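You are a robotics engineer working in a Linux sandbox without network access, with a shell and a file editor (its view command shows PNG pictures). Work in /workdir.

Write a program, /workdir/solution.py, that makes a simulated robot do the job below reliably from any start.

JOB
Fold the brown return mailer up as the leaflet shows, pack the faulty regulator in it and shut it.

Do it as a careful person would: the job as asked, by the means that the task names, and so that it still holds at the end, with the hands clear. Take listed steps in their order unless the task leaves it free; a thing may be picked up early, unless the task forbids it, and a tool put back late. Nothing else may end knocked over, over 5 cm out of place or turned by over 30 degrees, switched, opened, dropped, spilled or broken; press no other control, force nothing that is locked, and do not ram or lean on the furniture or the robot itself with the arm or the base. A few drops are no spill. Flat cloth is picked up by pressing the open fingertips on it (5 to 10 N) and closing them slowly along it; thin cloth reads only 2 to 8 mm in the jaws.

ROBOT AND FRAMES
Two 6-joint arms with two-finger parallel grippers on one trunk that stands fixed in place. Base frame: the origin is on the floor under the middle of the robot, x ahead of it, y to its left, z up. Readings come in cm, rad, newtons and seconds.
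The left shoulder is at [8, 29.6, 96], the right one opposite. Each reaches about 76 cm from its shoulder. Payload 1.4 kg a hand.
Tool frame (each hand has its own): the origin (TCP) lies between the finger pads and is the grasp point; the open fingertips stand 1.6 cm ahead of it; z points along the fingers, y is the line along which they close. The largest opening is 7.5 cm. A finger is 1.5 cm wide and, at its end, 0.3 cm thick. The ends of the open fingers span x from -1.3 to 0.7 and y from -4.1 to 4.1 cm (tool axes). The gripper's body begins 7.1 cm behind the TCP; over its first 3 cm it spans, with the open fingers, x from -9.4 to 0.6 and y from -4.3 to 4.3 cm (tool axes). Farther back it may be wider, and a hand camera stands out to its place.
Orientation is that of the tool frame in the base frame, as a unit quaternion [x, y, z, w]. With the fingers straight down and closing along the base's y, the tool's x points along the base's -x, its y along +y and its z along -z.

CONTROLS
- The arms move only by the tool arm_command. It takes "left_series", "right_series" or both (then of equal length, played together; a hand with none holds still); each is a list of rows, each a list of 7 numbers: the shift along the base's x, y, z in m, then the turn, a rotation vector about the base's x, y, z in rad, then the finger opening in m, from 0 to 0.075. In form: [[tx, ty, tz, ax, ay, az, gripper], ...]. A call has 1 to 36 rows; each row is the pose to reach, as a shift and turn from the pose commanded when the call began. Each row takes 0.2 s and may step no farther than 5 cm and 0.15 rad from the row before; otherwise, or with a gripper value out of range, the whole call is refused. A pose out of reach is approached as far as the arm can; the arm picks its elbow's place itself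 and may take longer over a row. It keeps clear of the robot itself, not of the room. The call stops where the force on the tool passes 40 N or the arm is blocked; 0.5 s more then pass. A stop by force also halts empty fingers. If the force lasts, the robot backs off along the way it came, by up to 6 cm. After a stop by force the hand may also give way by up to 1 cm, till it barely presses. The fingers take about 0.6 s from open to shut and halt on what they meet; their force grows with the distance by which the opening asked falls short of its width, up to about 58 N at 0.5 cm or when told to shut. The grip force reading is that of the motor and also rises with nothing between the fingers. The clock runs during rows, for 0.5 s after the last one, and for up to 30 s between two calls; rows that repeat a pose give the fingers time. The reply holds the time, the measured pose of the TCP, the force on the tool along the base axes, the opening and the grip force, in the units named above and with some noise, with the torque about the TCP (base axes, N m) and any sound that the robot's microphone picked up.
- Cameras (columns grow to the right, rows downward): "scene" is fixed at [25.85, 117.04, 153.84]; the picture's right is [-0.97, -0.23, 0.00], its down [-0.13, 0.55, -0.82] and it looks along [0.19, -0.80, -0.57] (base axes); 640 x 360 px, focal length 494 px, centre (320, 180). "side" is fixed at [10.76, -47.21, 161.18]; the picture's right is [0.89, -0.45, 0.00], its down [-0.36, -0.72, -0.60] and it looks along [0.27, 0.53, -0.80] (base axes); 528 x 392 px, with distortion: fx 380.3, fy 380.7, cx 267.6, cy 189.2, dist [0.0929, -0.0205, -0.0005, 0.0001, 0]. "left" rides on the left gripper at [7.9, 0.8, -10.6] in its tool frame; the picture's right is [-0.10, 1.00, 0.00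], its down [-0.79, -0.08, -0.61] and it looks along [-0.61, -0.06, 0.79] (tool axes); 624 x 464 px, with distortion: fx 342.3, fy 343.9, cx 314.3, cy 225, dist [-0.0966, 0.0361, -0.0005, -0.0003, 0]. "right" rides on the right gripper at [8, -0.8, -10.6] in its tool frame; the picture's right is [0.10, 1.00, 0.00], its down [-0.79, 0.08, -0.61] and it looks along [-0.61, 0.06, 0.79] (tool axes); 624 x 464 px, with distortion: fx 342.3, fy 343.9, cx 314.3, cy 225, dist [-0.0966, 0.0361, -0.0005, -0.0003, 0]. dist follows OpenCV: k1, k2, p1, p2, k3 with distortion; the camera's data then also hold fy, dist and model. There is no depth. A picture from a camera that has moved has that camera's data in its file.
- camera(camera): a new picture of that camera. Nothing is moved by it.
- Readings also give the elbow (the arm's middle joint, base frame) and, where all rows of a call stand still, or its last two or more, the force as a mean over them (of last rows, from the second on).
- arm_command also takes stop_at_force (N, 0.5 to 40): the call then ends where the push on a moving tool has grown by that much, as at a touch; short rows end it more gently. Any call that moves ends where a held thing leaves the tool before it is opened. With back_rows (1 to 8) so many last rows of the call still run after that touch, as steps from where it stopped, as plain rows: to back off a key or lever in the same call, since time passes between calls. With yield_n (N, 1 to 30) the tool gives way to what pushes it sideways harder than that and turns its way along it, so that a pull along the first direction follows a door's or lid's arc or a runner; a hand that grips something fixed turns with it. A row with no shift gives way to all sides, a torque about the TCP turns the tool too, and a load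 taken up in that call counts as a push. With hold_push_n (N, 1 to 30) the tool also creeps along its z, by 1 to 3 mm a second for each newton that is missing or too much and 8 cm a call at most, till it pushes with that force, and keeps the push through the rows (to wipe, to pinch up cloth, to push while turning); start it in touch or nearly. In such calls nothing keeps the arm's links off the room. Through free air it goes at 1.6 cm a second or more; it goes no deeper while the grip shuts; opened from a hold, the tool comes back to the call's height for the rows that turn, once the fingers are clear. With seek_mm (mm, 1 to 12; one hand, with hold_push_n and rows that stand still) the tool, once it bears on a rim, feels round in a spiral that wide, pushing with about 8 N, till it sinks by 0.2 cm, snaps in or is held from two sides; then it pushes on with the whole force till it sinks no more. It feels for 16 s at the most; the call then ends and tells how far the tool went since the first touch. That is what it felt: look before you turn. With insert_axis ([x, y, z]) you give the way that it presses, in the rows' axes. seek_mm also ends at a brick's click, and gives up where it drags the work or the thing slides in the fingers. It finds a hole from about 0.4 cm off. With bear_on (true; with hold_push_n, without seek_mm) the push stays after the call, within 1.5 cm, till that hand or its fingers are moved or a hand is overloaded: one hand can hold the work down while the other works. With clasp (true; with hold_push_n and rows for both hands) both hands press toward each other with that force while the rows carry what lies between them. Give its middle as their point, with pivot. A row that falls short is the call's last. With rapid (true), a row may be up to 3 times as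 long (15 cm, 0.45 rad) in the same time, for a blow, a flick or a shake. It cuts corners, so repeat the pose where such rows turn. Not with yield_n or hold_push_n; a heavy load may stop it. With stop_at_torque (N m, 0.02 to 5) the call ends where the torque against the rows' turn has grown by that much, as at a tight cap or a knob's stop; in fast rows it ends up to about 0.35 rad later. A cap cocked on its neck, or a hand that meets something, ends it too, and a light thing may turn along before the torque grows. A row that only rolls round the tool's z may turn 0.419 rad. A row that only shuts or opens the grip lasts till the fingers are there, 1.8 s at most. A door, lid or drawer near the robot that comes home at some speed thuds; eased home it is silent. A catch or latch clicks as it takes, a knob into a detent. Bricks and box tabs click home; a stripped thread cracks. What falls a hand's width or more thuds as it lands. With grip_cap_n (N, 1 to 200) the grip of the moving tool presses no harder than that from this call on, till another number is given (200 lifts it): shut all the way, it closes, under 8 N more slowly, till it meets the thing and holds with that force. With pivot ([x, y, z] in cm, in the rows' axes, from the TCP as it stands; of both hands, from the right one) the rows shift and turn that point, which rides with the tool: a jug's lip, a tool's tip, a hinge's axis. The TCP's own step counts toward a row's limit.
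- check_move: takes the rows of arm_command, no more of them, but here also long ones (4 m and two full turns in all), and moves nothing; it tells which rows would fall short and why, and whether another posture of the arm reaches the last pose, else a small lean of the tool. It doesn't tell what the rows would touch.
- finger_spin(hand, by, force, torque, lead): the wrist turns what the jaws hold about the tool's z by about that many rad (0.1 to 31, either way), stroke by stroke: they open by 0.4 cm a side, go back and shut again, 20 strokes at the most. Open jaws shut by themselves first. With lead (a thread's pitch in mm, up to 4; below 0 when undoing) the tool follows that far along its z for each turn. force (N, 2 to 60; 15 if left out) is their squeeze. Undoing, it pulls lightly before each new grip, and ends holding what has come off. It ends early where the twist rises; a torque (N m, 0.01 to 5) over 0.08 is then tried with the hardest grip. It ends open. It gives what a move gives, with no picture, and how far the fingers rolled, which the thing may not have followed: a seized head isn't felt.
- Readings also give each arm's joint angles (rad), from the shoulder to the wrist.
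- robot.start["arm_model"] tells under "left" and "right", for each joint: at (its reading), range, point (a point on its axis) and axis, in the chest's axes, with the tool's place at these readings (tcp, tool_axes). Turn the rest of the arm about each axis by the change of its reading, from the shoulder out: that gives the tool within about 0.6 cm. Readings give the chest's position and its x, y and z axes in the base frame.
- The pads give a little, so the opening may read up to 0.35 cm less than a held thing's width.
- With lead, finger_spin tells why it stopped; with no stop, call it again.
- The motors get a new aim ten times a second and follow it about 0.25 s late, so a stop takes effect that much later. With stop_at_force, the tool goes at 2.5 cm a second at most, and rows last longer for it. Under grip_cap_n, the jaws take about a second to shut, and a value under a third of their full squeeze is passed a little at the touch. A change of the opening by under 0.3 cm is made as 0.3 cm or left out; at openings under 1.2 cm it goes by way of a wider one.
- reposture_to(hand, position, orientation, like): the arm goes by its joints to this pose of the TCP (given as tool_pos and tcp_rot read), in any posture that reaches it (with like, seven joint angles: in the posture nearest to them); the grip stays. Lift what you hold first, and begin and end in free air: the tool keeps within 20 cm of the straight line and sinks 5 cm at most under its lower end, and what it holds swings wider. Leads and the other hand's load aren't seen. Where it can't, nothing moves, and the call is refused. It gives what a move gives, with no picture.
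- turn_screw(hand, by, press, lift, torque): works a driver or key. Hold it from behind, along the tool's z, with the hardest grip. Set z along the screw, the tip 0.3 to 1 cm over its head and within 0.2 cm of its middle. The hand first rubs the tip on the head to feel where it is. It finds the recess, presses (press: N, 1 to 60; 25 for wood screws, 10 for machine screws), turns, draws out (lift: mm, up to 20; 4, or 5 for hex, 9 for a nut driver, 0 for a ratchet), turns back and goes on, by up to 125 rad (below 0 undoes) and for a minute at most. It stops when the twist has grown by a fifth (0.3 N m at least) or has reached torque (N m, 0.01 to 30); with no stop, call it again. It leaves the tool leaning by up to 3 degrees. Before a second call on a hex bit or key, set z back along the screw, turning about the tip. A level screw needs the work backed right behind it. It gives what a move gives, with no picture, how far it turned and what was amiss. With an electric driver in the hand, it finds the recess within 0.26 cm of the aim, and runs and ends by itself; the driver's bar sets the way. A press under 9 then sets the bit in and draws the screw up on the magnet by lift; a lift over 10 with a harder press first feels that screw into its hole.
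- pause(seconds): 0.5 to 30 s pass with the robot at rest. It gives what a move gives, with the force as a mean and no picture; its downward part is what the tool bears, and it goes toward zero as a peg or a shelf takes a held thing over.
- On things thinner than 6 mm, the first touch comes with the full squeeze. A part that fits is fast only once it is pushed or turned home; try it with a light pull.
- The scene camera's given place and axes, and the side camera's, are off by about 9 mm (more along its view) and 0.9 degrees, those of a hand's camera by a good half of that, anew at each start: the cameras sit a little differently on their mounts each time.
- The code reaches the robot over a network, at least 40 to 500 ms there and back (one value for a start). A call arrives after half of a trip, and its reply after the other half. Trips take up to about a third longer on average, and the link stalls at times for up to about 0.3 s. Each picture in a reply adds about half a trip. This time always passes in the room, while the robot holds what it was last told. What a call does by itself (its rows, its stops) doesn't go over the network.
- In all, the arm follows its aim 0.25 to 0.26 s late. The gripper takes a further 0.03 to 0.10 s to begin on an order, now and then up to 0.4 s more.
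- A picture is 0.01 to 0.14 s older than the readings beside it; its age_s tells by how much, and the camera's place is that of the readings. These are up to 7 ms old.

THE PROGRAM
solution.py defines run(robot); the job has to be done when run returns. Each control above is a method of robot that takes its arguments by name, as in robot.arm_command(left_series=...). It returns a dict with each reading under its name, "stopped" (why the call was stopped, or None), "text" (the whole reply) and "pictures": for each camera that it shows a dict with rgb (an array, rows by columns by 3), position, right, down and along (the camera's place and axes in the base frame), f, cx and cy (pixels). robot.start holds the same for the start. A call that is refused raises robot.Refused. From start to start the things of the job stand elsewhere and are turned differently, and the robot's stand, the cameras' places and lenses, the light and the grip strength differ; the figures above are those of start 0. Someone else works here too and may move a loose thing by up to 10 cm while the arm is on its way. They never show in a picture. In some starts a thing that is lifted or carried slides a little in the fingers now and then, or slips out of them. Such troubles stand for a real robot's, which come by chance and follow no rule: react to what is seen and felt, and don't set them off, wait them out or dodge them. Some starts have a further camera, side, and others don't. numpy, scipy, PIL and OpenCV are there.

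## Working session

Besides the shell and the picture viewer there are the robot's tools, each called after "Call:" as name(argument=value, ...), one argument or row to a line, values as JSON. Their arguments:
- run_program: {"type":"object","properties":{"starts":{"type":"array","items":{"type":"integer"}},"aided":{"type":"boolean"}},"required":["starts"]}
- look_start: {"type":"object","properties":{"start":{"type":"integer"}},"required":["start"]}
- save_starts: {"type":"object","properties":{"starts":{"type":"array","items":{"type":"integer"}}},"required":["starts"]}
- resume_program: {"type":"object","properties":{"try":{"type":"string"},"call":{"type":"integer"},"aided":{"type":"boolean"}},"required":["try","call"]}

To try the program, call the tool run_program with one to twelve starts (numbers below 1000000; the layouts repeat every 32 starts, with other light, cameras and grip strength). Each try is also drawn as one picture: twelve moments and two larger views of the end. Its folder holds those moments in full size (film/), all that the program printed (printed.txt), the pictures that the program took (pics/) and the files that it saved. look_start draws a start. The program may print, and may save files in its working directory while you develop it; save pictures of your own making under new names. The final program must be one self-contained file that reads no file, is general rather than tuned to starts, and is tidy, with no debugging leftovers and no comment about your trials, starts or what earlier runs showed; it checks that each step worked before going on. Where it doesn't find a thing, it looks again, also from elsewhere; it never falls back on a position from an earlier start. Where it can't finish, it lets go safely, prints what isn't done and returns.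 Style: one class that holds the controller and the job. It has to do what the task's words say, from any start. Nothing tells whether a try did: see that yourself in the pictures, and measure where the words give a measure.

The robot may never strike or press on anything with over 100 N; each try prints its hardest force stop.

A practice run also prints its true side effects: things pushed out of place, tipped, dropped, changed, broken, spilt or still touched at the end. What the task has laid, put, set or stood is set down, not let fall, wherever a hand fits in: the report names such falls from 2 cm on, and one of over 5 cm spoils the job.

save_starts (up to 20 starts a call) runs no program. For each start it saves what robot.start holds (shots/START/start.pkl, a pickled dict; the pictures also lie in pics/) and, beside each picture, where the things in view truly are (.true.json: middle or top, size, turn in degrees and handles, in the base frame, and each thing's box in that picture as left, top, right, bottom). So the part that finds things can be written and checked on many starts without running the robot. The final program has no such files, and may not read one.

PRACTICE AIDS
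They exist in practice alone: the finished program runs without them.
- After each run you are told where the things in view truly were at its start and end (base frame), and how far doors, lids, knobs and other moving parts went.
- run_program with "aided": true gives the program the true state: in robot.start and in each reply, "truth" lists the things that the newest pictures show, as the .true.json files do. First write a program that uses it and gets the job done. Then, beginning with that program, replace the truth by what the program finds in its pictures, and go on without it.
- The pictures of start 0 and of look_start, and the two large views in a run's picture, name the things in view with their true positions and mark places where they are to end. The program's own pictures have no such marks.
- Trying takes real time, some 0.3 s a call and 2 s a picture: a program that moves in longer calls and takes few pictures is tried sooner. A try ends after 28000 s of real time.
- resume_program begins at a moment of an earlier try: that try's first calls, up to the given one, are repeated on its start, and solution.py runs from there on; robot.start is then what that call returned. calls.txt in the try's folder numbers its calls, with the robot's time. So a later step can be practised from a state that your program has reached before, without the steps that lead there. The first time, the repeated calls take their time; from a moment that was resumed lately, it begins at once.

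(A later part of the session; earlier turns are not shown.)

```bash
cd /workdir; cat src/geo.py src/arm.py
```

```text
import numpy as np
import cv2
from scipy.spatial.transform import Rotation

HANDS = ('left', 'right')
TABLE = 74.0
CARD = 0.27
UP = np.array([0., 0., 1.])
rad, deg = np.radians, np.degrees


def unit(v):
    v = np.asarray(v, float)
    return v / np.linalg.norm(v, axis=-1, keepdims=True)


def rotv(v):
    return cv2.Rodrigues(np.asarray(v, float))[0]


def logr(R):
    return Rotation.from_matrix(R).as_rotvec()


def rotz(degrees):
    return rotv([0, 0, rad(degrees)])


def wrap(degrees):
    return (degrees + 180) % 360 - 180


def down(heading=0, pitch=0, roll=0):
    """Fingers down, the hand's camera behind them; pitch tips them ahead, roll to the left."""
    return rotz(heading) @ rotv([rad(roll), 0, 0]) @ rotv([0, -rad(pitch), 0]) @ np.diag([-1., 1, -1])


def build_panels():
    """The blank's panels: name, parent, a point of the crease, the way from it, corners.

    A corner's third number is 1 where the side that begins there is a cut edge.
    """
    panels = [('floor', None, (0, 0), (1, 0), [(-9.33, -5.65, 0), (9.33, -5.65, 0), (9.33, 5.65, 0), (-9.33, 5.65, 0)]),
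              ('front', 'floor', (0, -5.645), (0, -1),
               [(-9, -5.645, 0), (-9, -10.95, 1), (-1.1, -10.95, 0), (1.1, -10.95, 1), (9, -10.95, 0), (9, -5.645, 0)]),
              ('back', 'floor', (0, 5.645), (0, 1), [(-9, 5.645, 0), (9, 5.645, 0), (9, 10.965, 0), (-9, 10.965, 0)]),
              ('lid', 'back', (0, 10.965), (0, 1), [(-8.2, 10.965, 0), (8.2, 10.965, 0), (8.2, 21.92, 0), (-8.2, 21.92, 0)]),
              ('tuck', 'lid', (0, 21.92), (0, 1),
               [(-7.9, 21.92, 0), (7.9, 21.92, 1), (7.9, 24.7, 1), (7.4, 26.1, 1), (6, 26.6, 1), (-6, 26.6, 1),
                (-7.4, 26.1, 1), (-7.9, 24.7, 1)])]
    for side, s in (('L', -1), ('R', 1)):
        half = [('outer', 'floor', 9.327, [(9.327, -5.7, 1), (14.63, -5.7, 0), (14.63, 5.7, 1), (9.327, 5.7, 0)]),
                ('top', 'outer' + side, 14.63, [(14.63, -5.35, 1), (15.305, -5.35, 0), (15.305, 5.35, 1), (14.63, 5.35, 0)]),
                ('inner', 'top' + side, 15.305, [(15.305, -5.35, 1), (20.5, -5.25, 1), (20.5, 5.25, 1), (15.305, 5.35, 0)]),
                ('wing', 'lid', 8.2, [(8.2, 11.1, 0), (8.5, 11.1, 1), (10, 12.1, 1), (11.5, 13.7, 1), (12.6, 15.6, 1),
                                      (12.6, 19.7, 1), (8.2, 21.33, 0)])]
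        for wall, t in (('front', -1), ('back', 1)):
            ear = [(9, 5.9, 1), (13.8, 5.9, 0), (14.1, 6.2, 1), (14.1, 9.3, 1), (11.7, 10.7, 1), (9, 10.7, 0)]
            half.append((wall + 'ear', wall, 9.0, [(x, t * y, c) for x, y, c in ear]))
        panels += [(name + side, parent, (s * at, 0), (s, 0), [(s * x, y, c) for x, y, c in corners])
                   for name, parent, at, corners in half]
    return panels


PANELS = build_panels()
PANEL = {p[0]: i for i, p in enumerate(PANELS)}
PARENT = [PANEL.get(p[1]) for p in PANELS]
PIVOT = np.array([(*p[2], 0) for p in PANELS], float)
AXIS = np.cross([(*p[3], 0) for p in PANELS], UP)
CORNERS = [np.array(p[4], float) for p in PANELS]


def sides_of(corners):
    """Start, end, outward normal and kind of each side of a convex polygon."""
    a = np.c_[corners[:, :2], np.zeros(len(corners))]
    b = np.roll(a, -1, 0)
    n = unit(np.cross(b - a, UP))
    return a, b, n * np.sign(((a - a.mean(0)) * n).sum(1))[:, None], corners[:, 2]


def build_slabs():
    """Each panel as the planes (normals, offsets) that bound it."""
    slabs = []
    for corners in CORNERS:
        a, _, n, _ = sides_of(corners)
        slabs.append((np.vstack([n, UP, -UP]), np.r_[(a * n).sum(1), CARD / 2, CARD / 2]))
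    return slabs


def build_rim(step=0.4):
    """Points along the cut edges: panel, place on the flat blank, outward normal."""
    rim = []
    for i, corners in enumerate(CORNERS):
        for a, b, n, cut in zip(*sides_of(corners)):
            count = int(np.linalg.norm(b - a) / step) * int(cut)
            for t in (np.arange(count) + .5) / max(count, 1):
                p = a + t * (b - a)
                if not (abs(p[0]) > 20.4 and 1.8 < abs(p[1]) < 4.1):
                    rim.append((i, p, n))
    return [np.array(column) for column in zip(*rim)]


def build_chain():
    """chain[i, j]: crease j carries panel i."""
    chain = np.eye(len(PANELS))
    for i in range(1, len(PANELS)):
        chain[i] += chain[PARENT[i]]
    return chain[:, 1:]


SLABS, CHAIN = build_slabs(), build_chain()
RIM_PANEL, RIM_POINT, RIM_NORMAL = build_rim()

# The estimate: the floor's place and turn, the creases, and for each arm its joints' offsets,
# their play in the present posture and the seat of its camera.
POSE, CREASES = slice(0, 6), slice(6, 22)
OFFSET = {'left': slice(22, 28), 'right': slice(40, 46)}
PLAY = {'left': slice(28, 34), 'right': slice(46, 52)}
MOUNT = {'left': slice(34, 40), 'right': slice(52, 58)}
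STATES = 58


def crease(name):
    return 5 + PANEL[name]


def panel_frames(x):
    """Turn and shift of every panel from the flat blank to the base frame."""
    Rs, ts = [rotv([x[3], x[4], 0]) @ rotv([0, 0, x[5]])], [x[:3]]
    for i in range(1, len(PANELS)):
        R, up = rotv(AXIS[i] * x[5 + i]), PARENT[i]
        Rs.append(Rs[up] @ R)
        ts.append(Rs[up] @ (PIVOT[i] - R @ PIVOT[i]) + ts[up])
    return np.array(Rs), np.array(ts)


def carry(frames, panel, points, shift=True):
    return np.einsum('nij,nj->ni', frames[0][panel], points) + (frames[1][panel] if shift else 0)


def cast(frames, origin, rays):
    """For each ray and panel, the multiple of the ray at which it enters that panel."""
    hits = np.full((len(rays), len(PANELS)), np.inf)
    for i, (normals, offsets) in enumerate(SLABS):
        normals = normals @ frames[0][i].T
        along = rays @ normals.T
        at = (offsets - normals @ (origin - frames[1][i])) / np.where(np.abs(along) < 1e-9, 1e-9, along)
        enter = np.where(along < 0, at, 0).max(1)
        hit = enter < np.where(along < 0, np.inf, at).min(1)
        hits[hit, i] = enter[hit]
    return hits


def project(pic, view, points):
    R, t = view
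    local = (points - t) @ R
    z = np.maximum(local[..., 2], 1e-2)
    x, y = local[..., 0] / z, local[..., 1] / z
    if 'dist' in pic:
        k1, k2, p1, p2 = pic['dist'][:4]
        r2 = np.minimum(x * x + y * y, 2)
        f = 1 + k1 * r2 + k2 * r2 * r2
        xy = np.clip(x * y, -2, 2)
        x, y = x * f + 2 * p1 * xy + p2 * r2, y * f + 2 * p2 * xy + p1 * r2
    return np.stack([pic['f'] * x + pic['cx'], pic.get('fy', pic['f']) * y + pic['cy']], -1)


def rays_of(pic, view, pixels):
    K = np.array([[pic['f'], 0, pic['cx']], [0, pic.get('fy', pic['f']), pic['cy']], [0, 0, 1]])
    flat = cv2.undistortPoints(np.asarray(pixels, float).reshape(-1, 1, 2), K, np.asarray(pic.get('dist', np.zeros(5)), float))
    return np.c_[flat[:, 0], np.ones(len(flat))] @ view[0].T


def given_view(pic):
    return Rotation.from_matrix(np.array([pic['right'], pic['down'], pic['along']]).T).as_matrix(), np.array(pic['position'], float)

STIFFNESS = np.array([250, 350, 250, 20, 22, 18.])
JOINTS = [0, 1, 3, 4, 5, 6]
TIP = np.array([0.3, 0, 1.6])


class Arm:
    def start_arms(self, robot):
        self.robot, self.reply = robot, robot.start
        chest = np.array(self.reply['chest position'])
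        self.arm = {}
        for hand, model in (self.reply.get('arm_model') or MODEL).items():  # DEV
            self.arm[hand] = dict(at=np.array(model['at'])[JOINTS], range=np.array(model['range'])[JOINTS],
                                  point=np.array(model['point'])[JOINTS] + chest, axis=unit(np.array(model['axis'])[JOINTS]),
                                  tcp=np.array(model['tcp']) + chest,
                                  turn=Rotation.from_matrix(np.array(model['tool_axes']).T).as_matrix())
        self.aim = {hand: self.read(hand) for hand in HANDS}
        self.opening = {hand: self.reply[hand + '_width'] for hand in HANDS}

    # ---- kinematics

    def read(self, hand):
        return np.array(self.reply[hand + '_tool_pos']), Rotation.from_quat(self.reply[hand + '_tcp_rot']).as_matrix()

    def joints(self, hand):
        return np.array(self.reply[hand + '_joint angles'])[JOINTS]

    def force(self, hand):
        return np.array(self.reply[hand + '_contact_force'])

    def forward(self, hand, q):
        """Place and turn of the tool, with the axis and a point of each joint."""
        arm, R, t, axes, points = self.arm[hand], np.eye(3), np.zeros(3), [], []
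        for axis, point, angle in zip(arm['axis'], arm['point'], q - arm['at']):
            axes.append(R @ axis)
            points.append(R @ point + t)
            turn = rotv(axis * angle)
            t, R = t + R @ (point - turn @ point), R @ turn
        return R @ arm['tcp'] + t, R @ arm['turn'], np.array(axes), np.array(points)

    def inverse(self, hand, p, R, q=None):
        """Joint angles for a pose, and how far they stay from their ends (negative: out of reach)."""
        low, high = self.arm[hand]['range'].T
        q = self.arm[hand]['at'].copy() if q is None else q.copy()
        weight = np.array([1, 1, 1, 20, 20, 20.])
        for _ in range(40):
            at, turn, axes, points = self.forward(hand, q)
            error = np.r_[p - at, logr(R @ turn.T)] * weight
            if error @ error < 1e-6:
                break
            J = np.vstack([np.cross(axes, at - points).T, axes.T]) * weight[:, None]
            change = np.linalg.solve(J.T @ J + 0.5 * np.eye(6), J.T @ error)
            q = np.clip(q + change * min(1, 0.5 / np.abs(change).max()), low - 0.6, high + 0.6)
        return q, min((q - low).min(), (high - q).min()) - np.linalg.norm(error)

    def misreading(self, hand, x):
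        return x[OFFSET[hand]] + x[PLAY[hand]]

    def tool(self, hand, x=None):
        """Where the tool truly is, by the estimate."""
        q, (p, R) = self.joints(hand), self.read(hand)
        before, after = self.forward(hand, q), self.forward(hand, q + self.misreading(hand, self.x if x is None else x))
        return p + after[0] - before[0], after[1] @ before[1].T @ R

    def aim_for(self, hand, p, R, point=TIP, push=None):
        """The pose to command so that this point of the tool is truly at p and pushes with that force."""
        p = np.asarray(p, float)
        q, _ = self.inverse(hand, p - R @ point, R, self.joints(hand))
        at, turn, axes, points = self.forward(hand, q)
        change = -self.x[OFFSET[hand]] - 0.7 * self.x[PLAY[hand]]
        if push is not None:
            change = change + np.cross(axes, p - points) @ push / 100 / STIFFNESS
        after = self.forward(hand, q + change)
        return p - R @ point + after[0] - at, after[1] @ turn.T @ R

    # ---- motion

    def rows(self, hand, way, step, turn):
        (p0, R0), g0, rows = self.aim[hand], self.opening[hand], []
        for p1, R1, g1 in way:
            p1, R1, g1 = p0 if p1 is None else p1, R0 if R1 is None else R1, g0 if g1 is None else g1
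            swing = logr(R1 @ R0.T)
            count = int(max(1, np.ceil(np.linalg.norm(p1 - p0) / step), np.ceil(np.linalg.norm(swing) / turn)))
            rows += [(p0 + (p1 - p0) * s, rotv(swing * s) @ R0, g0 + (g1 - g0) * s) for s in np.arange(1, count + 1) / count]
            p0, R0, g0 = p1, R1, g1
        return rows

    def go(self, ways, step=3.0, turn=0.13, **options):
        """Lead each hand through its list of (place, turn, opening); False if the move was stopped."""
        series = {hand: self.rows(hand, way, step, turn) for hand, way in ways.items()}
        count = max(map(len, series.values()))
        series = {hand: [rows[int(np.ceil((i + 1) * len(rows) / count)) - 1] for i in range(count)] for hand, rows in series.items()}
        for first in range(0, count, 36):
            call = {}
            for hand, rows in series.items():
                p0, R0 = self.aim[hand]
                call[hand + '_series'] = [[*((p - p0) / 100).tolist(), *logr(R @ R0.T).tolist(), float(np.clip(g, 0, 7.5)) / 100]
                                          for p, R, g in rows[first:first + 36]]
            self.reply = self.robot.arm_command(**call, **options)
            for hand, rows in series.items():
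                p, R, self.opening[hand] = rows[first:first + 36][-1]
                short = self.reply['stopped'] or hand + ' hand out of reach' in self.reply['text']
                self.aim[hand] = self.read(hand) if short else (p, R)
            self.note('move')  # DEV
            if self.reply['stopped']:
                return False
        return True
```

```bash
cd /workdir; cat src/see.py src/dev.py dev/b.py
```

```text
PLAY_SIZE = rad(np.array([.15, .15, .15, .4, .5, .5]))
FINGER_CORNER = np.array([[0.7, -3.87, 1.4], [0.7, 3.87, 1.4]])


def colour_maps(rgb):
    """How brown and how bright each pixel is, and where the dark grippers are."""
    smooth = cv2.GaussianBlur(rgb.astype(np.float32), (0, 0), 0.7) + 6
    brown, bright = np.log(smooth[..., 0] / smooth[..., 2]), np.log(smooth.mean(2))
    level = np.percentile(bright, 85)
    grey = np.median(brown[(bright > level - 0.3) & (brown < np.percentile(brown[bright > level - 0.3], 20) + 0.1)])
    dark = ((bright < level - 0.72) & (brown < grey + 0.22)) | (bright < level - 1.45)
    dark = cv2.morphologyEx(dark.astype(np.uint8), cv2.MORPH_OPEN, np.ones((7, 7), np.uint8))
    return brown - grey, bright - level, cv2.dilate(dark, np.ones((5, 5), np.uint8)).astype(np.float32)


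def find_fingertip(rgb, pixel, reach=36, zoom=4):
    """The topmost point of the dark finger near this pixel, if the ground behind it is bright."""
    u, v = np.round(pixel).astype(int)
    patch = rgb[v - reach:v + reach + 10, u - reach:u + reach, 0].astype(np.float32)
    patch = cv2.resize(patch, None, fx=zoom, fy=zoom, interpolation=cv2.INTER_CUBIC)
    ground, finger = np.median(patch[:reach * zoom // 2]), np.percentile(patch[-10 * zoom:], 15)
    if ground < finger * 1.6 + 15:
        return None
    mask = (patch < (ground + finger) / 2).astype(np.uint8)
    mask = cv2.morphologyEx(mask, cv2.MORPH_OPEN, cv2.getStructuringElement(cv2.MORPH_ELLIPSE, (15, 15)))
    count, labels, stats, _ = cv2.connectedComponentsWithStats(mask)
    if count < 2:
        return None
    ys, xs = np.nonzero(labels == 1 + stats[1:, 4].argmax())
    if ys.min() < 2:
        return None
    return np.array([xs[ys < ys.min() + 3 * zoom].mean() + .5, ys.min()]) / zoom - .5 + (u - reach, v - reach)


class See:
    def start_estimate(self):
        self.x = np.zeros(STATES)
        spread = np.full(STATES, rad(0.1))
        self.x[2], spread[:3] = TABLE + CARD / 2, 0.05
        for hand in HANDS:
            spread[OFFSET[hand]], spread[PLAY[hand]] = rad(np.array([.6, .6, .8, 2, 2, 2])), PLAY_SIZE
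            spread[MOUNT[hand]] = [.3, .3, .3, .008, .008, .008]
        self.P = np.diag(spread ** 2)
        self.seen_from = {hand: self.joints(hand) for hand in HANDS}

    def expect(self, index, value, spread):
        """Forget what was known of these states and take a new guess."""
        index = np.atleast_1d(np.arange(STATES)[index])
        self.P[index, :] = self.P[:, index] = 0
        self.P[index, index] = np.square(spread)
        if value is not None:
            self.x[index] = value

    def view(self, hand, pic, x):
        """Turn and place of a hand's camera, and its shift and turn for each state."""
        (R, t), (p0, R0), (p1, R1) = given_view(pic), self.read(hand), self.tool(hand, x)
        mount = x[MOUNT[hand]]
        t = p1 + R1 @ (R0.T @ (t - p0) + mount[:3])
        _, _, axes, points = self.forward(hand, self.joints(hand) + self.misreading(hand, x))
        J = np.zeros((6, STATES))
        J[:, OFFSET[hand]] = J[:, PLAY[hand]] = np.vstack([np.cross(axes, t - points).T, axes.T])
        J[:, MOUNT[hand]] = np.kron(np.eye(2), R1)
        return (R1 @ rotv(mount[3:]) @ R0.T @ R, t), J

    def edge_model(self, pic, view, frames):
        """The edges that should show: panel, point on the blank, way across in the picture, and what lies either side."""
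        count = len(RIM_PANEL)
        panel, face = np.tile(RIM_PANEL, 2), np.repeat([1., -1.], count)
        local, outward = np.tile(RIM_POINT, (2, 1)) + face[:, None] * UP * CARD / 2, np.tile(RIM_NORMAL, (2, 1))
        point, out = carry(frames, panel, local), carry(frames, panel, outward, False)
        normal = frames[0][panel, :, 2] * face[:, None]
        sight = unit(view[1] - point)
        face_shows, cut_shows = (normal * sight).sum(1), (out * sight).sum(1)
        pixel = project(pic, view, point)
        height, width = pic['rgb'].shape[:2]
        depth = (point - view[1]) @ view[0][:, 2]
        cut_width = cut_shows * CARD * pic['f'] / np.maximum(depth, 1)
        keep = ((face_shows > 0.08) & ((cut_width < 0.7) | (cut_width > 1.5))) | ((face_shows <= 0.08) & (cut_width > 0.7))
        keep &= (depth > 3) & (np.abs(pixel - (width / 2, height / 2)) < (width / 2 - 4, height / 2 - 4)).all(1)
        panel, local, point, out, normal, pixel, face_shows, cut_width = (
            a[keep] for a in (panel, local, point, out, normal, pixel, face_shows, cut_width))
        along = project(pic, view, point + 0.02 * np.cross(normal, out)) - pixel
        across = unit(along[:, ::-1] * (1, -1) + 1e-12)
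        inward = np.where(face_shows[:, None] > 0.08, out, normal)
        across *= np.sign(((pixel - project(pic, view, point - 0.02 * inward)) * across).sum(1))[:, None]
        hits = cast(frames, view[1], point - view[1])
        hits[np.arange(len(panel)), panel] = np.inf
        seen = hits.min(1, initial=np.inf) > 0.995
        rim = (face_shows > 0.08) & (cut_width > 1.5)
        on_card = np.zeros(len(panel), bool)
        if len(panel):
            for reach in (1.5, 4):
                on_card |= np.isfinite(cast(frames, view[1], rays_of(pic, view, pixel + reach * across)).min(1))
        # kind 0: face | table, 1: face | cut, 2: cut | table, 3: cut | card, 4: face | card
        kind = np.where(rim, 1, np.where(face_shows > 0.08, 4 * on_card, 2 + on_card))
        return panel[seen], local[seen], pixel[seen], across[seen], kind[seen]

    def edge_rows(self, pic, view, J_view, frames, x, panel, local, across):
        """The edges' pixels, and how far each state moves them across."""
        point = carry(frames, panel, local)
        pixel = project(pic, view, point)
        slope = np.stack([((project(pic, view, point + e * 1e-3) - pixel) * across).sum(1) for e in np.eye(3)], 1) * 1e3
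        J = -np.c_[slope, np.cross(point - view[1], slope)] @ J_view
        J[:, POSE] = np.c_[slope, np.cross(point - x[:3], slope)]
        every = np.arange(1, len(PANELS))
        axes, pivots = carry(frames, every, AXIS[1:], False), carry(frames, every, PIVOT[1:])
        J[:, CREASES] = CHAIN[panel] * (np.cross(axes, point[:, None] - pivots) * slope[:, None]).sum(2)
        return pixel, J

    def edge_strength(self, maps, pixel, across, kind, offsets):
        """How much the picture looks like each edge at these offsets across it (0 to 1), and where it is hidden."""
        def sample(image, shift):
            at = (pixel[:, None] + (offsets + shift)[None, :, None] * across[:, None]).astype(np.float32)
            return cv2.remap(image, at[..., 0], at[..., 1], cv2.INTER_LINEAR, borderMode=cv2.BORDER_REPLICATE)
        brown, bright, hidden = maps
        fades = sample(brown, -1.5) - sample(brown, 1.5)
        lightens = sample(bright, 1.2) - sample(bright, -1.2)
        bare = np.clip((0.4 - sample(brown, 3.5)) / 0.15, 0, 1)
        card = np.clip((sample(brown, -3) - 0.15) / 0.15, 0, 1)
        strength = np.choose(kind[:, None], [fades / 0.25 * bare * card, -lightens / 0.4 * card,
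                                             (lightens / 0.5 + np.maximum(fades, 0) / 0.6) * bare,
                                             lightens / 0.4, np.abs(lightens) / 0.2])
        hidden = np.maximum(sample(hidden, -2), sample(hidden, 2)) > 0.1
        return np.where(hidden, 0, np.tanh(np.maximum(strength, 0))), hidden

    def fit(self, hand, pic, maps, x, rounds=(24, 16, 10, 6, 4, 3, 3)):
        """Pull the estimate, beginning at x, onto the picture's edges."""
        x, prior = x.copy(), np.linalg.inv(self.P)
        information = prior
        for widest in rounds:
            (view, J_view), frames = self.view(hand, pic, x), panel_frames(x)
            panel, local, pixel, across, kind = self.edge_model(pic, view, frames)
            if len(panel) < 5:
                return x, information, 0
            _, J = self.edge_rows(pic, view, J_view, frames, x, panel, local, across)
            reach = np.clip(3 * np.sqrt(((J @ self.P) * J).sum(1)), 3, widest)
            offsets = np.arange(-widest - .5, widest + .6, 0.5)
            strength, _ = self.edge_strength(maps, pixel, across, kind, offsets)
            a, b, c = strength[:, :-2], strength[:, 1:-1], strength[:, 2:]
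            peak = np.where((b >= a) & (b > c) & (b > 0.2) & (np.abs(offsets[1:-1]) <= reach[:, None]), b, 0)
            where = offsets[1:-1] + 0.25 * np.clip((a - c) / np.minimum(a - 2 * b + c, -1e-6), -1, 1)
            change = np.zeros(STATES)
            for share in (0.6, 0.4, 0.3, 0.25):
                width = np.maximum(reach * share, 0.9)
                miss = where - (J @ change)[:, None]
                vote = peak ** 2 * np.exp(-0.5 * (miss / width[:, None]) ** 2)
                total = vote.sum(1) + 1e-9
                weight = total / (total + 0.15) / (1.6 * width) ** 2
                information = prior + J.T @ (J * weight[:, None])
                change = np.linalg.solve(information, J.T @ (weight * (vote * where).sum(1) / total) - prior @ (x - self.x))
            x += change
        return x, information, (total / (total + 0.15)).sum()

    def seat_camera(self, hand, pic):
        """Refine the camera's seat by where the open fingertips show."""
        def pixels(x):
            p, R = self.tool(hand, x)
            return project(pic, self.view(hand, pic, x)[0], p + FINGER_CORNER @ R.T)
        expected = pixels(self.x)
        found = [find_fingertip(pic['rgb'], pixel) for pixel in expected]
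        if any(tip is None for tip in found):
            return False
        H = np.zeros((4, STATES))
        for i in range(STATES)[MOUNT[hand]]:
            H[:, i] = (pixels(self.x + 1e-4 * np.eye(STATES)[i]) - expected).ravel() / 1e-4
        miss, S = (np.array(found) - expected).ravel(), H @ self.P @ H.T + 1.5 ** 2 * np.eye(4)
        if miss @ np.linalg.solve(S, miss) > 20:
            return False
        gain = np.linalg.solve(S, H @ self.P).T
        self.x, self.P = self.x + gain @ miss, self.P - gain @ H @ self.P
        return True

    def moved_on(self, hand):
        """The joints' play is only partly what it was at the last look."""
        q = self.joints(hand)
        kept = np.ones(STATES)
        kept[PLAY[hand]] = 0.85 * np.exp(-np.linalg.norm(q - self.seen_from[hand]) / 0.8)
        self.seen_from[hand] = q
        self.x, self.P = self.x * kept, self.P * np.outer(kept, kept)
        self.P[PLAY[hand], PLAY[hand]] += np.diag((1 - kept[PLAY[hand]] ** 2) * PLAY_SIZE ** 2)

import pickle
np.set_printoptions(precision=2, suppress=True, linewidth=170)
TRUE={'front wall':'front','back wall':'back','lid':'lid','tuck flap':'tuck'}
for _w,_s in (('left','L'),('right','R')):
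    TRUE.update({_w+' outer wall':'outer'+_s,_w+' wall top':'top'+_s,_w+' inner wall':'inner'+_s,_w+' lid wing':'wing'+_s,_w+' front ear':'frontear'+_s,_w+' back ear':'backear'+_s})
def true_state(truth):
    ang={TRUE[t['name'][20:]]:t['now'] for t in truth or [] if 'now' in t and t['name'][20:] in TRUE}
    m=[t for t in truth or [] if t['name']=='brown return mailer']; pose=None
    if m:
        pose=np.r_[m[0]['centre'],m[0]['yaw'],m[0]['tilt']]
        if m[0]['tilt']==0:
            ys=[]
            for t in truth:
                k=TRUE.get(t['name'][20:])
                if k in('outerL','outerR','front','back') or (k in('topL','topR','innerL','innerR','lid','tuck')):
                    a=AXIS[PANEL[k]]; ys.append(wrap(deg(np.arctan2(t['axis'][1],t['axis'][0])-np.arctan2(a[1],a[0]))-pose[3]))
            if ys: pose[3]+=np.clip(np.median(ys),-.5,.5)
    return pose,ang
class Dev:
    n=0; truth=None; use_truth=False
    def start_dev(self):
        self.log=[]
        if 'RESUME' in globals():
            self.__dict__.update(pickle.loads(RESUME))
    def note(self,kind,**kw):
        self.n+=1; r=self.reply
        extra=[l for l in r['text'].split('\n') if not l.startswith(('left_','right_','clock','chest')) and 'joints allow' not in l and 'stops so far' not in l] if kind=='move' else []
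        if extra or (kind=='move' and r['stopped']): print('  #%d'%self.n,r['stopped'],extra)
        st={k:v for k,v in self.__dict__.items() if k not in('log','robot','reply','arm')}
        self.log.append(dict(kind=kind,n=self.n,state=pickle.dumps(st),r={k:v for k,v in r.items() if k not in('pictures','arm_model')},**kw))
    def restate(self):
        self.log[-1]['state']=pickle.dumps({k:v for k,v in self.__dict__.items() if k not in('log','robot','reply','arm')})
    def save(self): pickle.dump(self.log,open('log.pkl','wb'))
    def pic(self,cam,tag=''):
        r=self.robot.camera(camera=cam); self.truth=r.get('truth')
        if 'left_tool_pos' in r: self.reply=r
        self.note('pic',tag=tag,cam=cam,pic=r['pictures'][cam],truth=self.truth)
        return r['pictures'][cam]
    def take_truth(self):
        pose,ang=true_state(self.truth)
        if pose is not None:
            self.expect([0,1,2,5],[pose[0],pose[1],max(pose[2],74.135),rad(pose[3])],[.04,.04,.04,rad(.25)])
            self.expect([3,4],0,rad(.1+pose[4]))
        for k,v in ang.items(): self.expect(crease(k),rad(v),rad(.2))
    def T(self,cam,tag='',fit=True,tips=False):
        "picture, truth into the estimate, calibrate"
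        pic=self.pic(cam,tag); self.take_truth(); s=''
        if cam in HANDS and fit:
            self.moved_on(cam)
            if tips: s+='tips %s '%self.seat_camera(cam,pic)
            p0=self.tool(cam)[0]
            self.x,I,n=self.fit(cam,pic,colour_maps(pic['rgb']),self.x,(40,30,24,16,10,6,4,3,3)); self.P=np.linalg.inv(I)
            s+='n %d moved %s'%(n,self.tool(cam)[0]-p0)
        self.restate(); pose,ang=true_state(self.truth)
        print('#%d'%self.n,tag,cam,pose,{k:v for k,v in ang.items() if abs(v)>.9},s)
        return ang
    def B(self,x,y,z=0): return np.r_[self.x[:2],TABLE]+rotv([0,0,self.x[5]])@[x,y,z]
    def Bv(self,*v): return rotv([0,0,self.x[5]])@np.array(v,float)
    def inB(self,p): return rotv([0,0,-self.x[5]])@(p-np.r_[self.x[:2],TABLE])
    def D(self,heading=0,pitch=0,roll=0): return down(deg(self.x[5])+heading,pitch,roll)
    def W(self,h,p,R,g=None,pt=TIP,F=None):
        return (*self.aim_for(h,self.B(*p),R,np.array(pt,float),None if F is None else self.Bv(*F)),g)
    def mv(self,h,*way,**kw): return self.go({h:list(way)},**kw)
    def show(self,h,tag='',pt=TIP):
        p,R=self.tool(h); print('#%d'%self.n,tag,h,'tip',self.inB(p+R@np.array(pt,float)),'F',rotv([0,0,-self.x[5]])@self.force(h),'w',self.reply[h+'_width'])
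class X(Arm,See,Dev):
    def __init__(self,robot):
        self.start_arms(robot); self.start_estimate(); self.start_dev()
"""b.py exp.py [RUN CALL]: build solution.py from src + experiment, optionally with the state of an earlier try"""
import sys,pickle,glob
d=pickle.load(open('/workdir/shots/0/start.pkl','rb'))
src='MODEL=%r\n'%d['arm_model']
if len(sys.argv)>2:
    r=sorted(glob.glob('/workdir/runs/%s*'%sys.argv[2]))[-1]
    e=[e for e in pickle.load(open(r+'/log.pkl','rb')) if e['n']==int(sys.argv[3])][0]
    src+='RESUME=%r\n'%e['state']; print(r,e['kind'],e['r']['clock'])
src+=''.join(open('/workdir/src/'+f).read()+'\n' for f in ['geo.py','arm.py','see.py','dev.py'])+open('/workdir/dev/prim.py').read()+open('/workdir/dev/'+sys.argv[1]).read()
compile(src,'s','exec'); open('/workdir/solution.py','w').write(src)
```

```bash
cd /workdir; cat dev/prim.py dev/f1.py dev/f7.py dev/mont.py dev/base.py; cat runs/018_start21/printed.txt | head -80
```

```text
def vec(*v): return np.array(v,float)
def hold(c,h,p,R,F=24,side=(0,0),g=0):
    p=vec(*p,.27)
    c.mv(h,c.W(h,p+[0,0,9],R,g),c.W(h,p+[0,0,1.2],R,g))
    c.mv(h,c.W(h,p,R,g,F=(0,0,-4)),c.W(h,p,R,g,F=(0,0,-4)),c.W(h,p,R,g,F=(*side,-F)),step=.5); c.show(h,'hold')
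def leave(c,h,up=8):
    p,R=c.read(h); c.mv(h,(p+[0,0,.5],R,None),(p+[0,0,up],R,None),step=1.5)
def lift(c,h,hinge,d,L,head,lean,pitch,N,T,upto,da=5,look=True,shrink=0):
    "friction lift; hinge: point on the crease, d: outward"
    hinge=vec(*hinge,0); d=vec(*d,0); left=vec(-np.sin(rad(head)),np.cos(rad(head)),0); s=np.sign(left@d)
    R=c.D(head,pitch,-s*lean); pt=(0.5,s*3.75,1.6); e=hinge+L*d
    c.mv(h,c.W(h,e+1.0*d+[0,0,6],R,7.5,pt),c.W(h,e+1.0*d+[0,0,1.2],R,7.5,pt))
    if look: c.T(h)
    c.mv(h,c.W(h,e+.7*d+[0,0,.1],R,7.5,pt,(0,0,-2)),c.W(h,e,R,7.5,pt,-N*d+[0,0,-3]),step=.6); c.show(h,'edge',pt)
    way=[]
    for a in np.arange(da,upto+.1,da):
        r=d*np.cos(rad(a))+UP*np.sin(rad(a)); t=UP*np.cos(rad(a))-d*np.sin(rad(a))
        way.append(c.W(h,hinge+(L-shrink*a/upto)*r,R,7.5,pt,-N*r+T*min(1,a/14)*t))
    c.mv(h,*way); c.T(h,'top',fit=False); c.show(h,'top',pt)
    c.mv(h,c.W(h,hinge+L*r+1.5*d-.3*UP,R,7.5,pt),c.W(h,hinge+(L+2)*d+L*r[2]*.7*UP,R,7.5,pt),step=1); return c.T(h,'set')
def sweep(c,h,hinge,d,r,a0,a1,ori,M,g=0,da=8,off=.4,step=3):
    hinge=vec(*hinge,.135); d=vec(*d,0); way=[]
    for a in np.linspace(a0,a1,int(abs(a1-a0)/da)+2):
        e=d*np.cos(rad(a))+UP*np.sin(rad(a)); t=UP*np.cos(rad(a))-d*np.sin(rad(a)); rr=r(a) if callable(r) else r
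        way.append(c.W(h,hinge+rr*e-off*t,ori(a),g,F=M*100/rr*t))
    c.mv(h,*way,step=step)
def calib(c):
    c.T('scene')
    for h,views in (('left',[((40,18,90),0,0,0),((42,26,84),30,20,0),((40,12,84),-50,20,10),((44,20,82),-10,10,-25)]),('right',[((42,0,88),40,20,0),((38,4,84),0,10,20),((42,6,84),80,25,0)])):
        for i,(p,a,b,r) in enumerate(views):
            c.mv(h,(np.array(p,float),down(a,b,r),7.5)); c.T(h,tips=i<2)
        c.mv(h,(np.array([34,36 if h=='left' else -20,92.]),down(0,10),7.5))
        print(h,deg(c.x[OFFSET[h]]),c.x[MOUNT[h]])
def run(robot):
    c=X(robot)
    try:
        calib(c)
        R=c.D(-20,10,-15)
        c.mv('left',c.W('left',(-3,2,3),R,0),c.W('left',(-3,2,.27),R,0,F=(0,0,-26)),step=1.5); c.show('left')
        for tilt,pitch,N in [(8,15,10),(8,15,13),(4,15,13),(8,5,13)]:
            R=c.D(0,pitch,tilt); pt=(0.5,-3.75,1.6)
            c.mv('right',c.W('right',(-3,-12.3,7),R,7.5,pt),c.W('right',(-3,-12.3,1.5),R,7.5,pt)); c.T('right')
            c.mv('right',c.W('right',(-3,-12.3,0),R,7.5,pt,(0,0,-2)),c.W('right',(-3,-10.95,0),R,7.5,pt,(0,N,-1)),step=.5); c.show('right','',pt)
            a0=0
            for a1 in (12,24,40,60):
                way=[]
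                for a in np.arange(a0+4,a1+.1,4):
                    t=rad(a); n=N*np.interp(a,[0,20,45,60],[1,1,.6,.45])
                    way.append(c.W('right',(-3,-5.645-5.3*np.cos(t),5.3*np.sin(t)-a/60),R,7.5,pt,(0,n,np.interp(a,[0,12,25],[1,2.5,0]))))
                c.mv('right',*way); a0=a1; an=c.T('right',fit=False); c.show('right',a1,pt)
                if an.get('front',0)<2: break
            else: break
    finally: c.save()
def run(robot):
    c=X(robot)
    try:
        hold(c,'right',(-3,-1),c.D(50,30),22,(0,3))
        an=lift(c,'left',(-2,5.645),(0,1),20.95,0,12,10,10,1.2,35,2.5,shrink=.3)
        if an.get('back',0)<4: an=lift(c,'left',(-2,5.645),(0,1),20.95,0,12,10,13,1.2,35,2.5,shrink=.3)
        leave(c,'right'); c.mv('left',c.W('left',(-4,30,12),c.D(0,10,-10)))
        c.mv('right',c.W('right',(-3,-12,9),c.D(0,15,15),7.5))
        hold(c,'left',(-3,2),c.D(-30,12,-12),30,(0,-6))
        an=lift(c,'right',(-3,-5.645),(0,-1),5.3,0,18,15,18,5,50)
    finally: c.save()
import sys,glob,os,pickle
from PIL import Image, ImageDraw
# usage: mont.py run cols width n1 n2 a-b ...   (call numbers of pictures; none = all)
run=sys.argv[1]; cols=int(sys.argv[2]); W=int(sys.argv[3])
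d=sorted(glob.glob(f'/workdir/runs/{run}*'))[-1]
L=[e for e in pickle.load(open(d+'/log.pkl','rb')) if e['kind']=='pic']
if len(sys.argv)>4:
    want=[]
    for a in sys.argv[4:]:
        if '-' in a: lo,hi=map(int,a.split('-')); want+=range(lo,hi+1)
        else: want.append(int(a))
    L=[e for e in L if e['n'] in want]
Hh=int(W*464/624)
im=Image.new('RGB',(W*cols,Hh*((len(L)+cols-1)//cols)))
for i,e in enumerate(L):
    a=Image.fromarray(e['pic']['rgb']); k=min(W/a.width,Hh/a.height); a=a.resize((int(a.width*k),int(a.height*k)),Image.LANCZOS)
    ImageDraw.Draw(a).text((4,4),'%d %s %s'%(e['n'],e['cam'],e['tag']),fill='yellow',stroke_width=1,stroke_fill='black'); im.paste(a,(i%cols*W,i//cols*Hh))
im.save('/workdir/dev/m.png'); print(len(L),im.size)
import pickle,sys,glob
_d=pickle.load(open('/workdir/shots/0/start.pkl','rb')); MODEL=_d['arm_model']
for _f in ['geo.py','arm.py','see.py','dev.py']: exec(open('/workdir/src/'+_f).read())
class Fake:
    def __init__(s,d): s.start=d
def offline(start=0): return X(Fake(pickle.load(open('/workdir/shots/%d/start.pkl'%start,'rb'))))
def load(run): return pickle.load(open(sorted(glob.glob('/workdir/runs/%s*'%run))[-1]+'/log.pkl','rb'))
#19 hold right tip [-3.72 -1.64 -0.09] F [-2.35 -5.17 27.4 ] w 0.0
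#21  left [44.   16.5  74.1  -1.72  0.  ] {} n 117 moved [ 0.07 -0.6   0.21]
#22 edge left tip [-2.34 26.09 -0.04] F [3.33 9.6  3.9 ] w 7.5
#24 top left [44.   16.5  74.1  -1.72  0.  ] {'tuck': 5.3, 'lid': 26.1, 'back': 12.7} 
#24 top left tip [-2.34 22.33 11.38] F [0.57 4.22 0.4 ] w 7.5
  #25 stopped in row 3 (right hand): the force on the tool passed its limit at 40 N (the readings are from after the stop); the commanded pose is now the measured one ['stopped in row 3 (right hand): the force on the tool passed its limit at 40 N (the readings are from after the stop); the commanded pose is now the measured one']
#26 set left [44.   16.5  74.1  -1.72  0.  ] {'lid': 5.5} n 147 moved [-0.02  0.03  0.03]
#28  left [44.   16.5  74.1  -1.72  0.  ] {'lid': 5.5} n 112 moved [ 0.15 -0.19  0.14]
#29 edge left tip [-2.39 25.77 -0.  ] F [ 1.11 10.04  5.1 ] w 7.5
#31 top left [44.   16.   74.1  -1.15  0.  ] {'tuck': 3.9, 'lid': 28.8, 'back': 16.0} 
#31 top left tip [-2.23 21.11 11.33] F [ 2.92  3.86 -2.5 ] w 7.5
#33 set left [44.   16.1  74.1  -1.15  0.  ] {'lid': 6.8} n 127 moved [-0.05 -0.29  0.03]
#38 hold left tip [-3.44  1.72  0.06] F [ 2.82  4.55 25.5 ] w 0.0
#40  right [44.   16.1  74.1  -1.15  0.  ] {'lid': 6.8} n 89 moved [-0.17  0.11  0.01]
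  #41 None ['right hand out of reach, approached as far as the arm can: row 14 (row 14: the arm would meet the other arm; short by 0.9 cm and 0.035 rad)']
#41 edge right tip [-1.23 -7.82  3.16] F [ -0.66 -11.12   1.3 ] w 7.4
  #42 None ['right hand out of reach, approached as far as the arm can: row 1 (row 1: the arm would meet the other arm; short by 1.1 cm and 0.07 rad)']
#43 top right [44.   16.1  74.1  -1.15  0.  ] {'lid': 6.8} 
#43 top right tip [-1.23 -7.75  3.14] F [ 1.58 -8.87  2.9 ] w 7.4
#45 set right [44.   16.1  74.1  -1.15  0.  ] {'lid': 6.8} n 112 moved [-0.11  0.05 -0.14]
```

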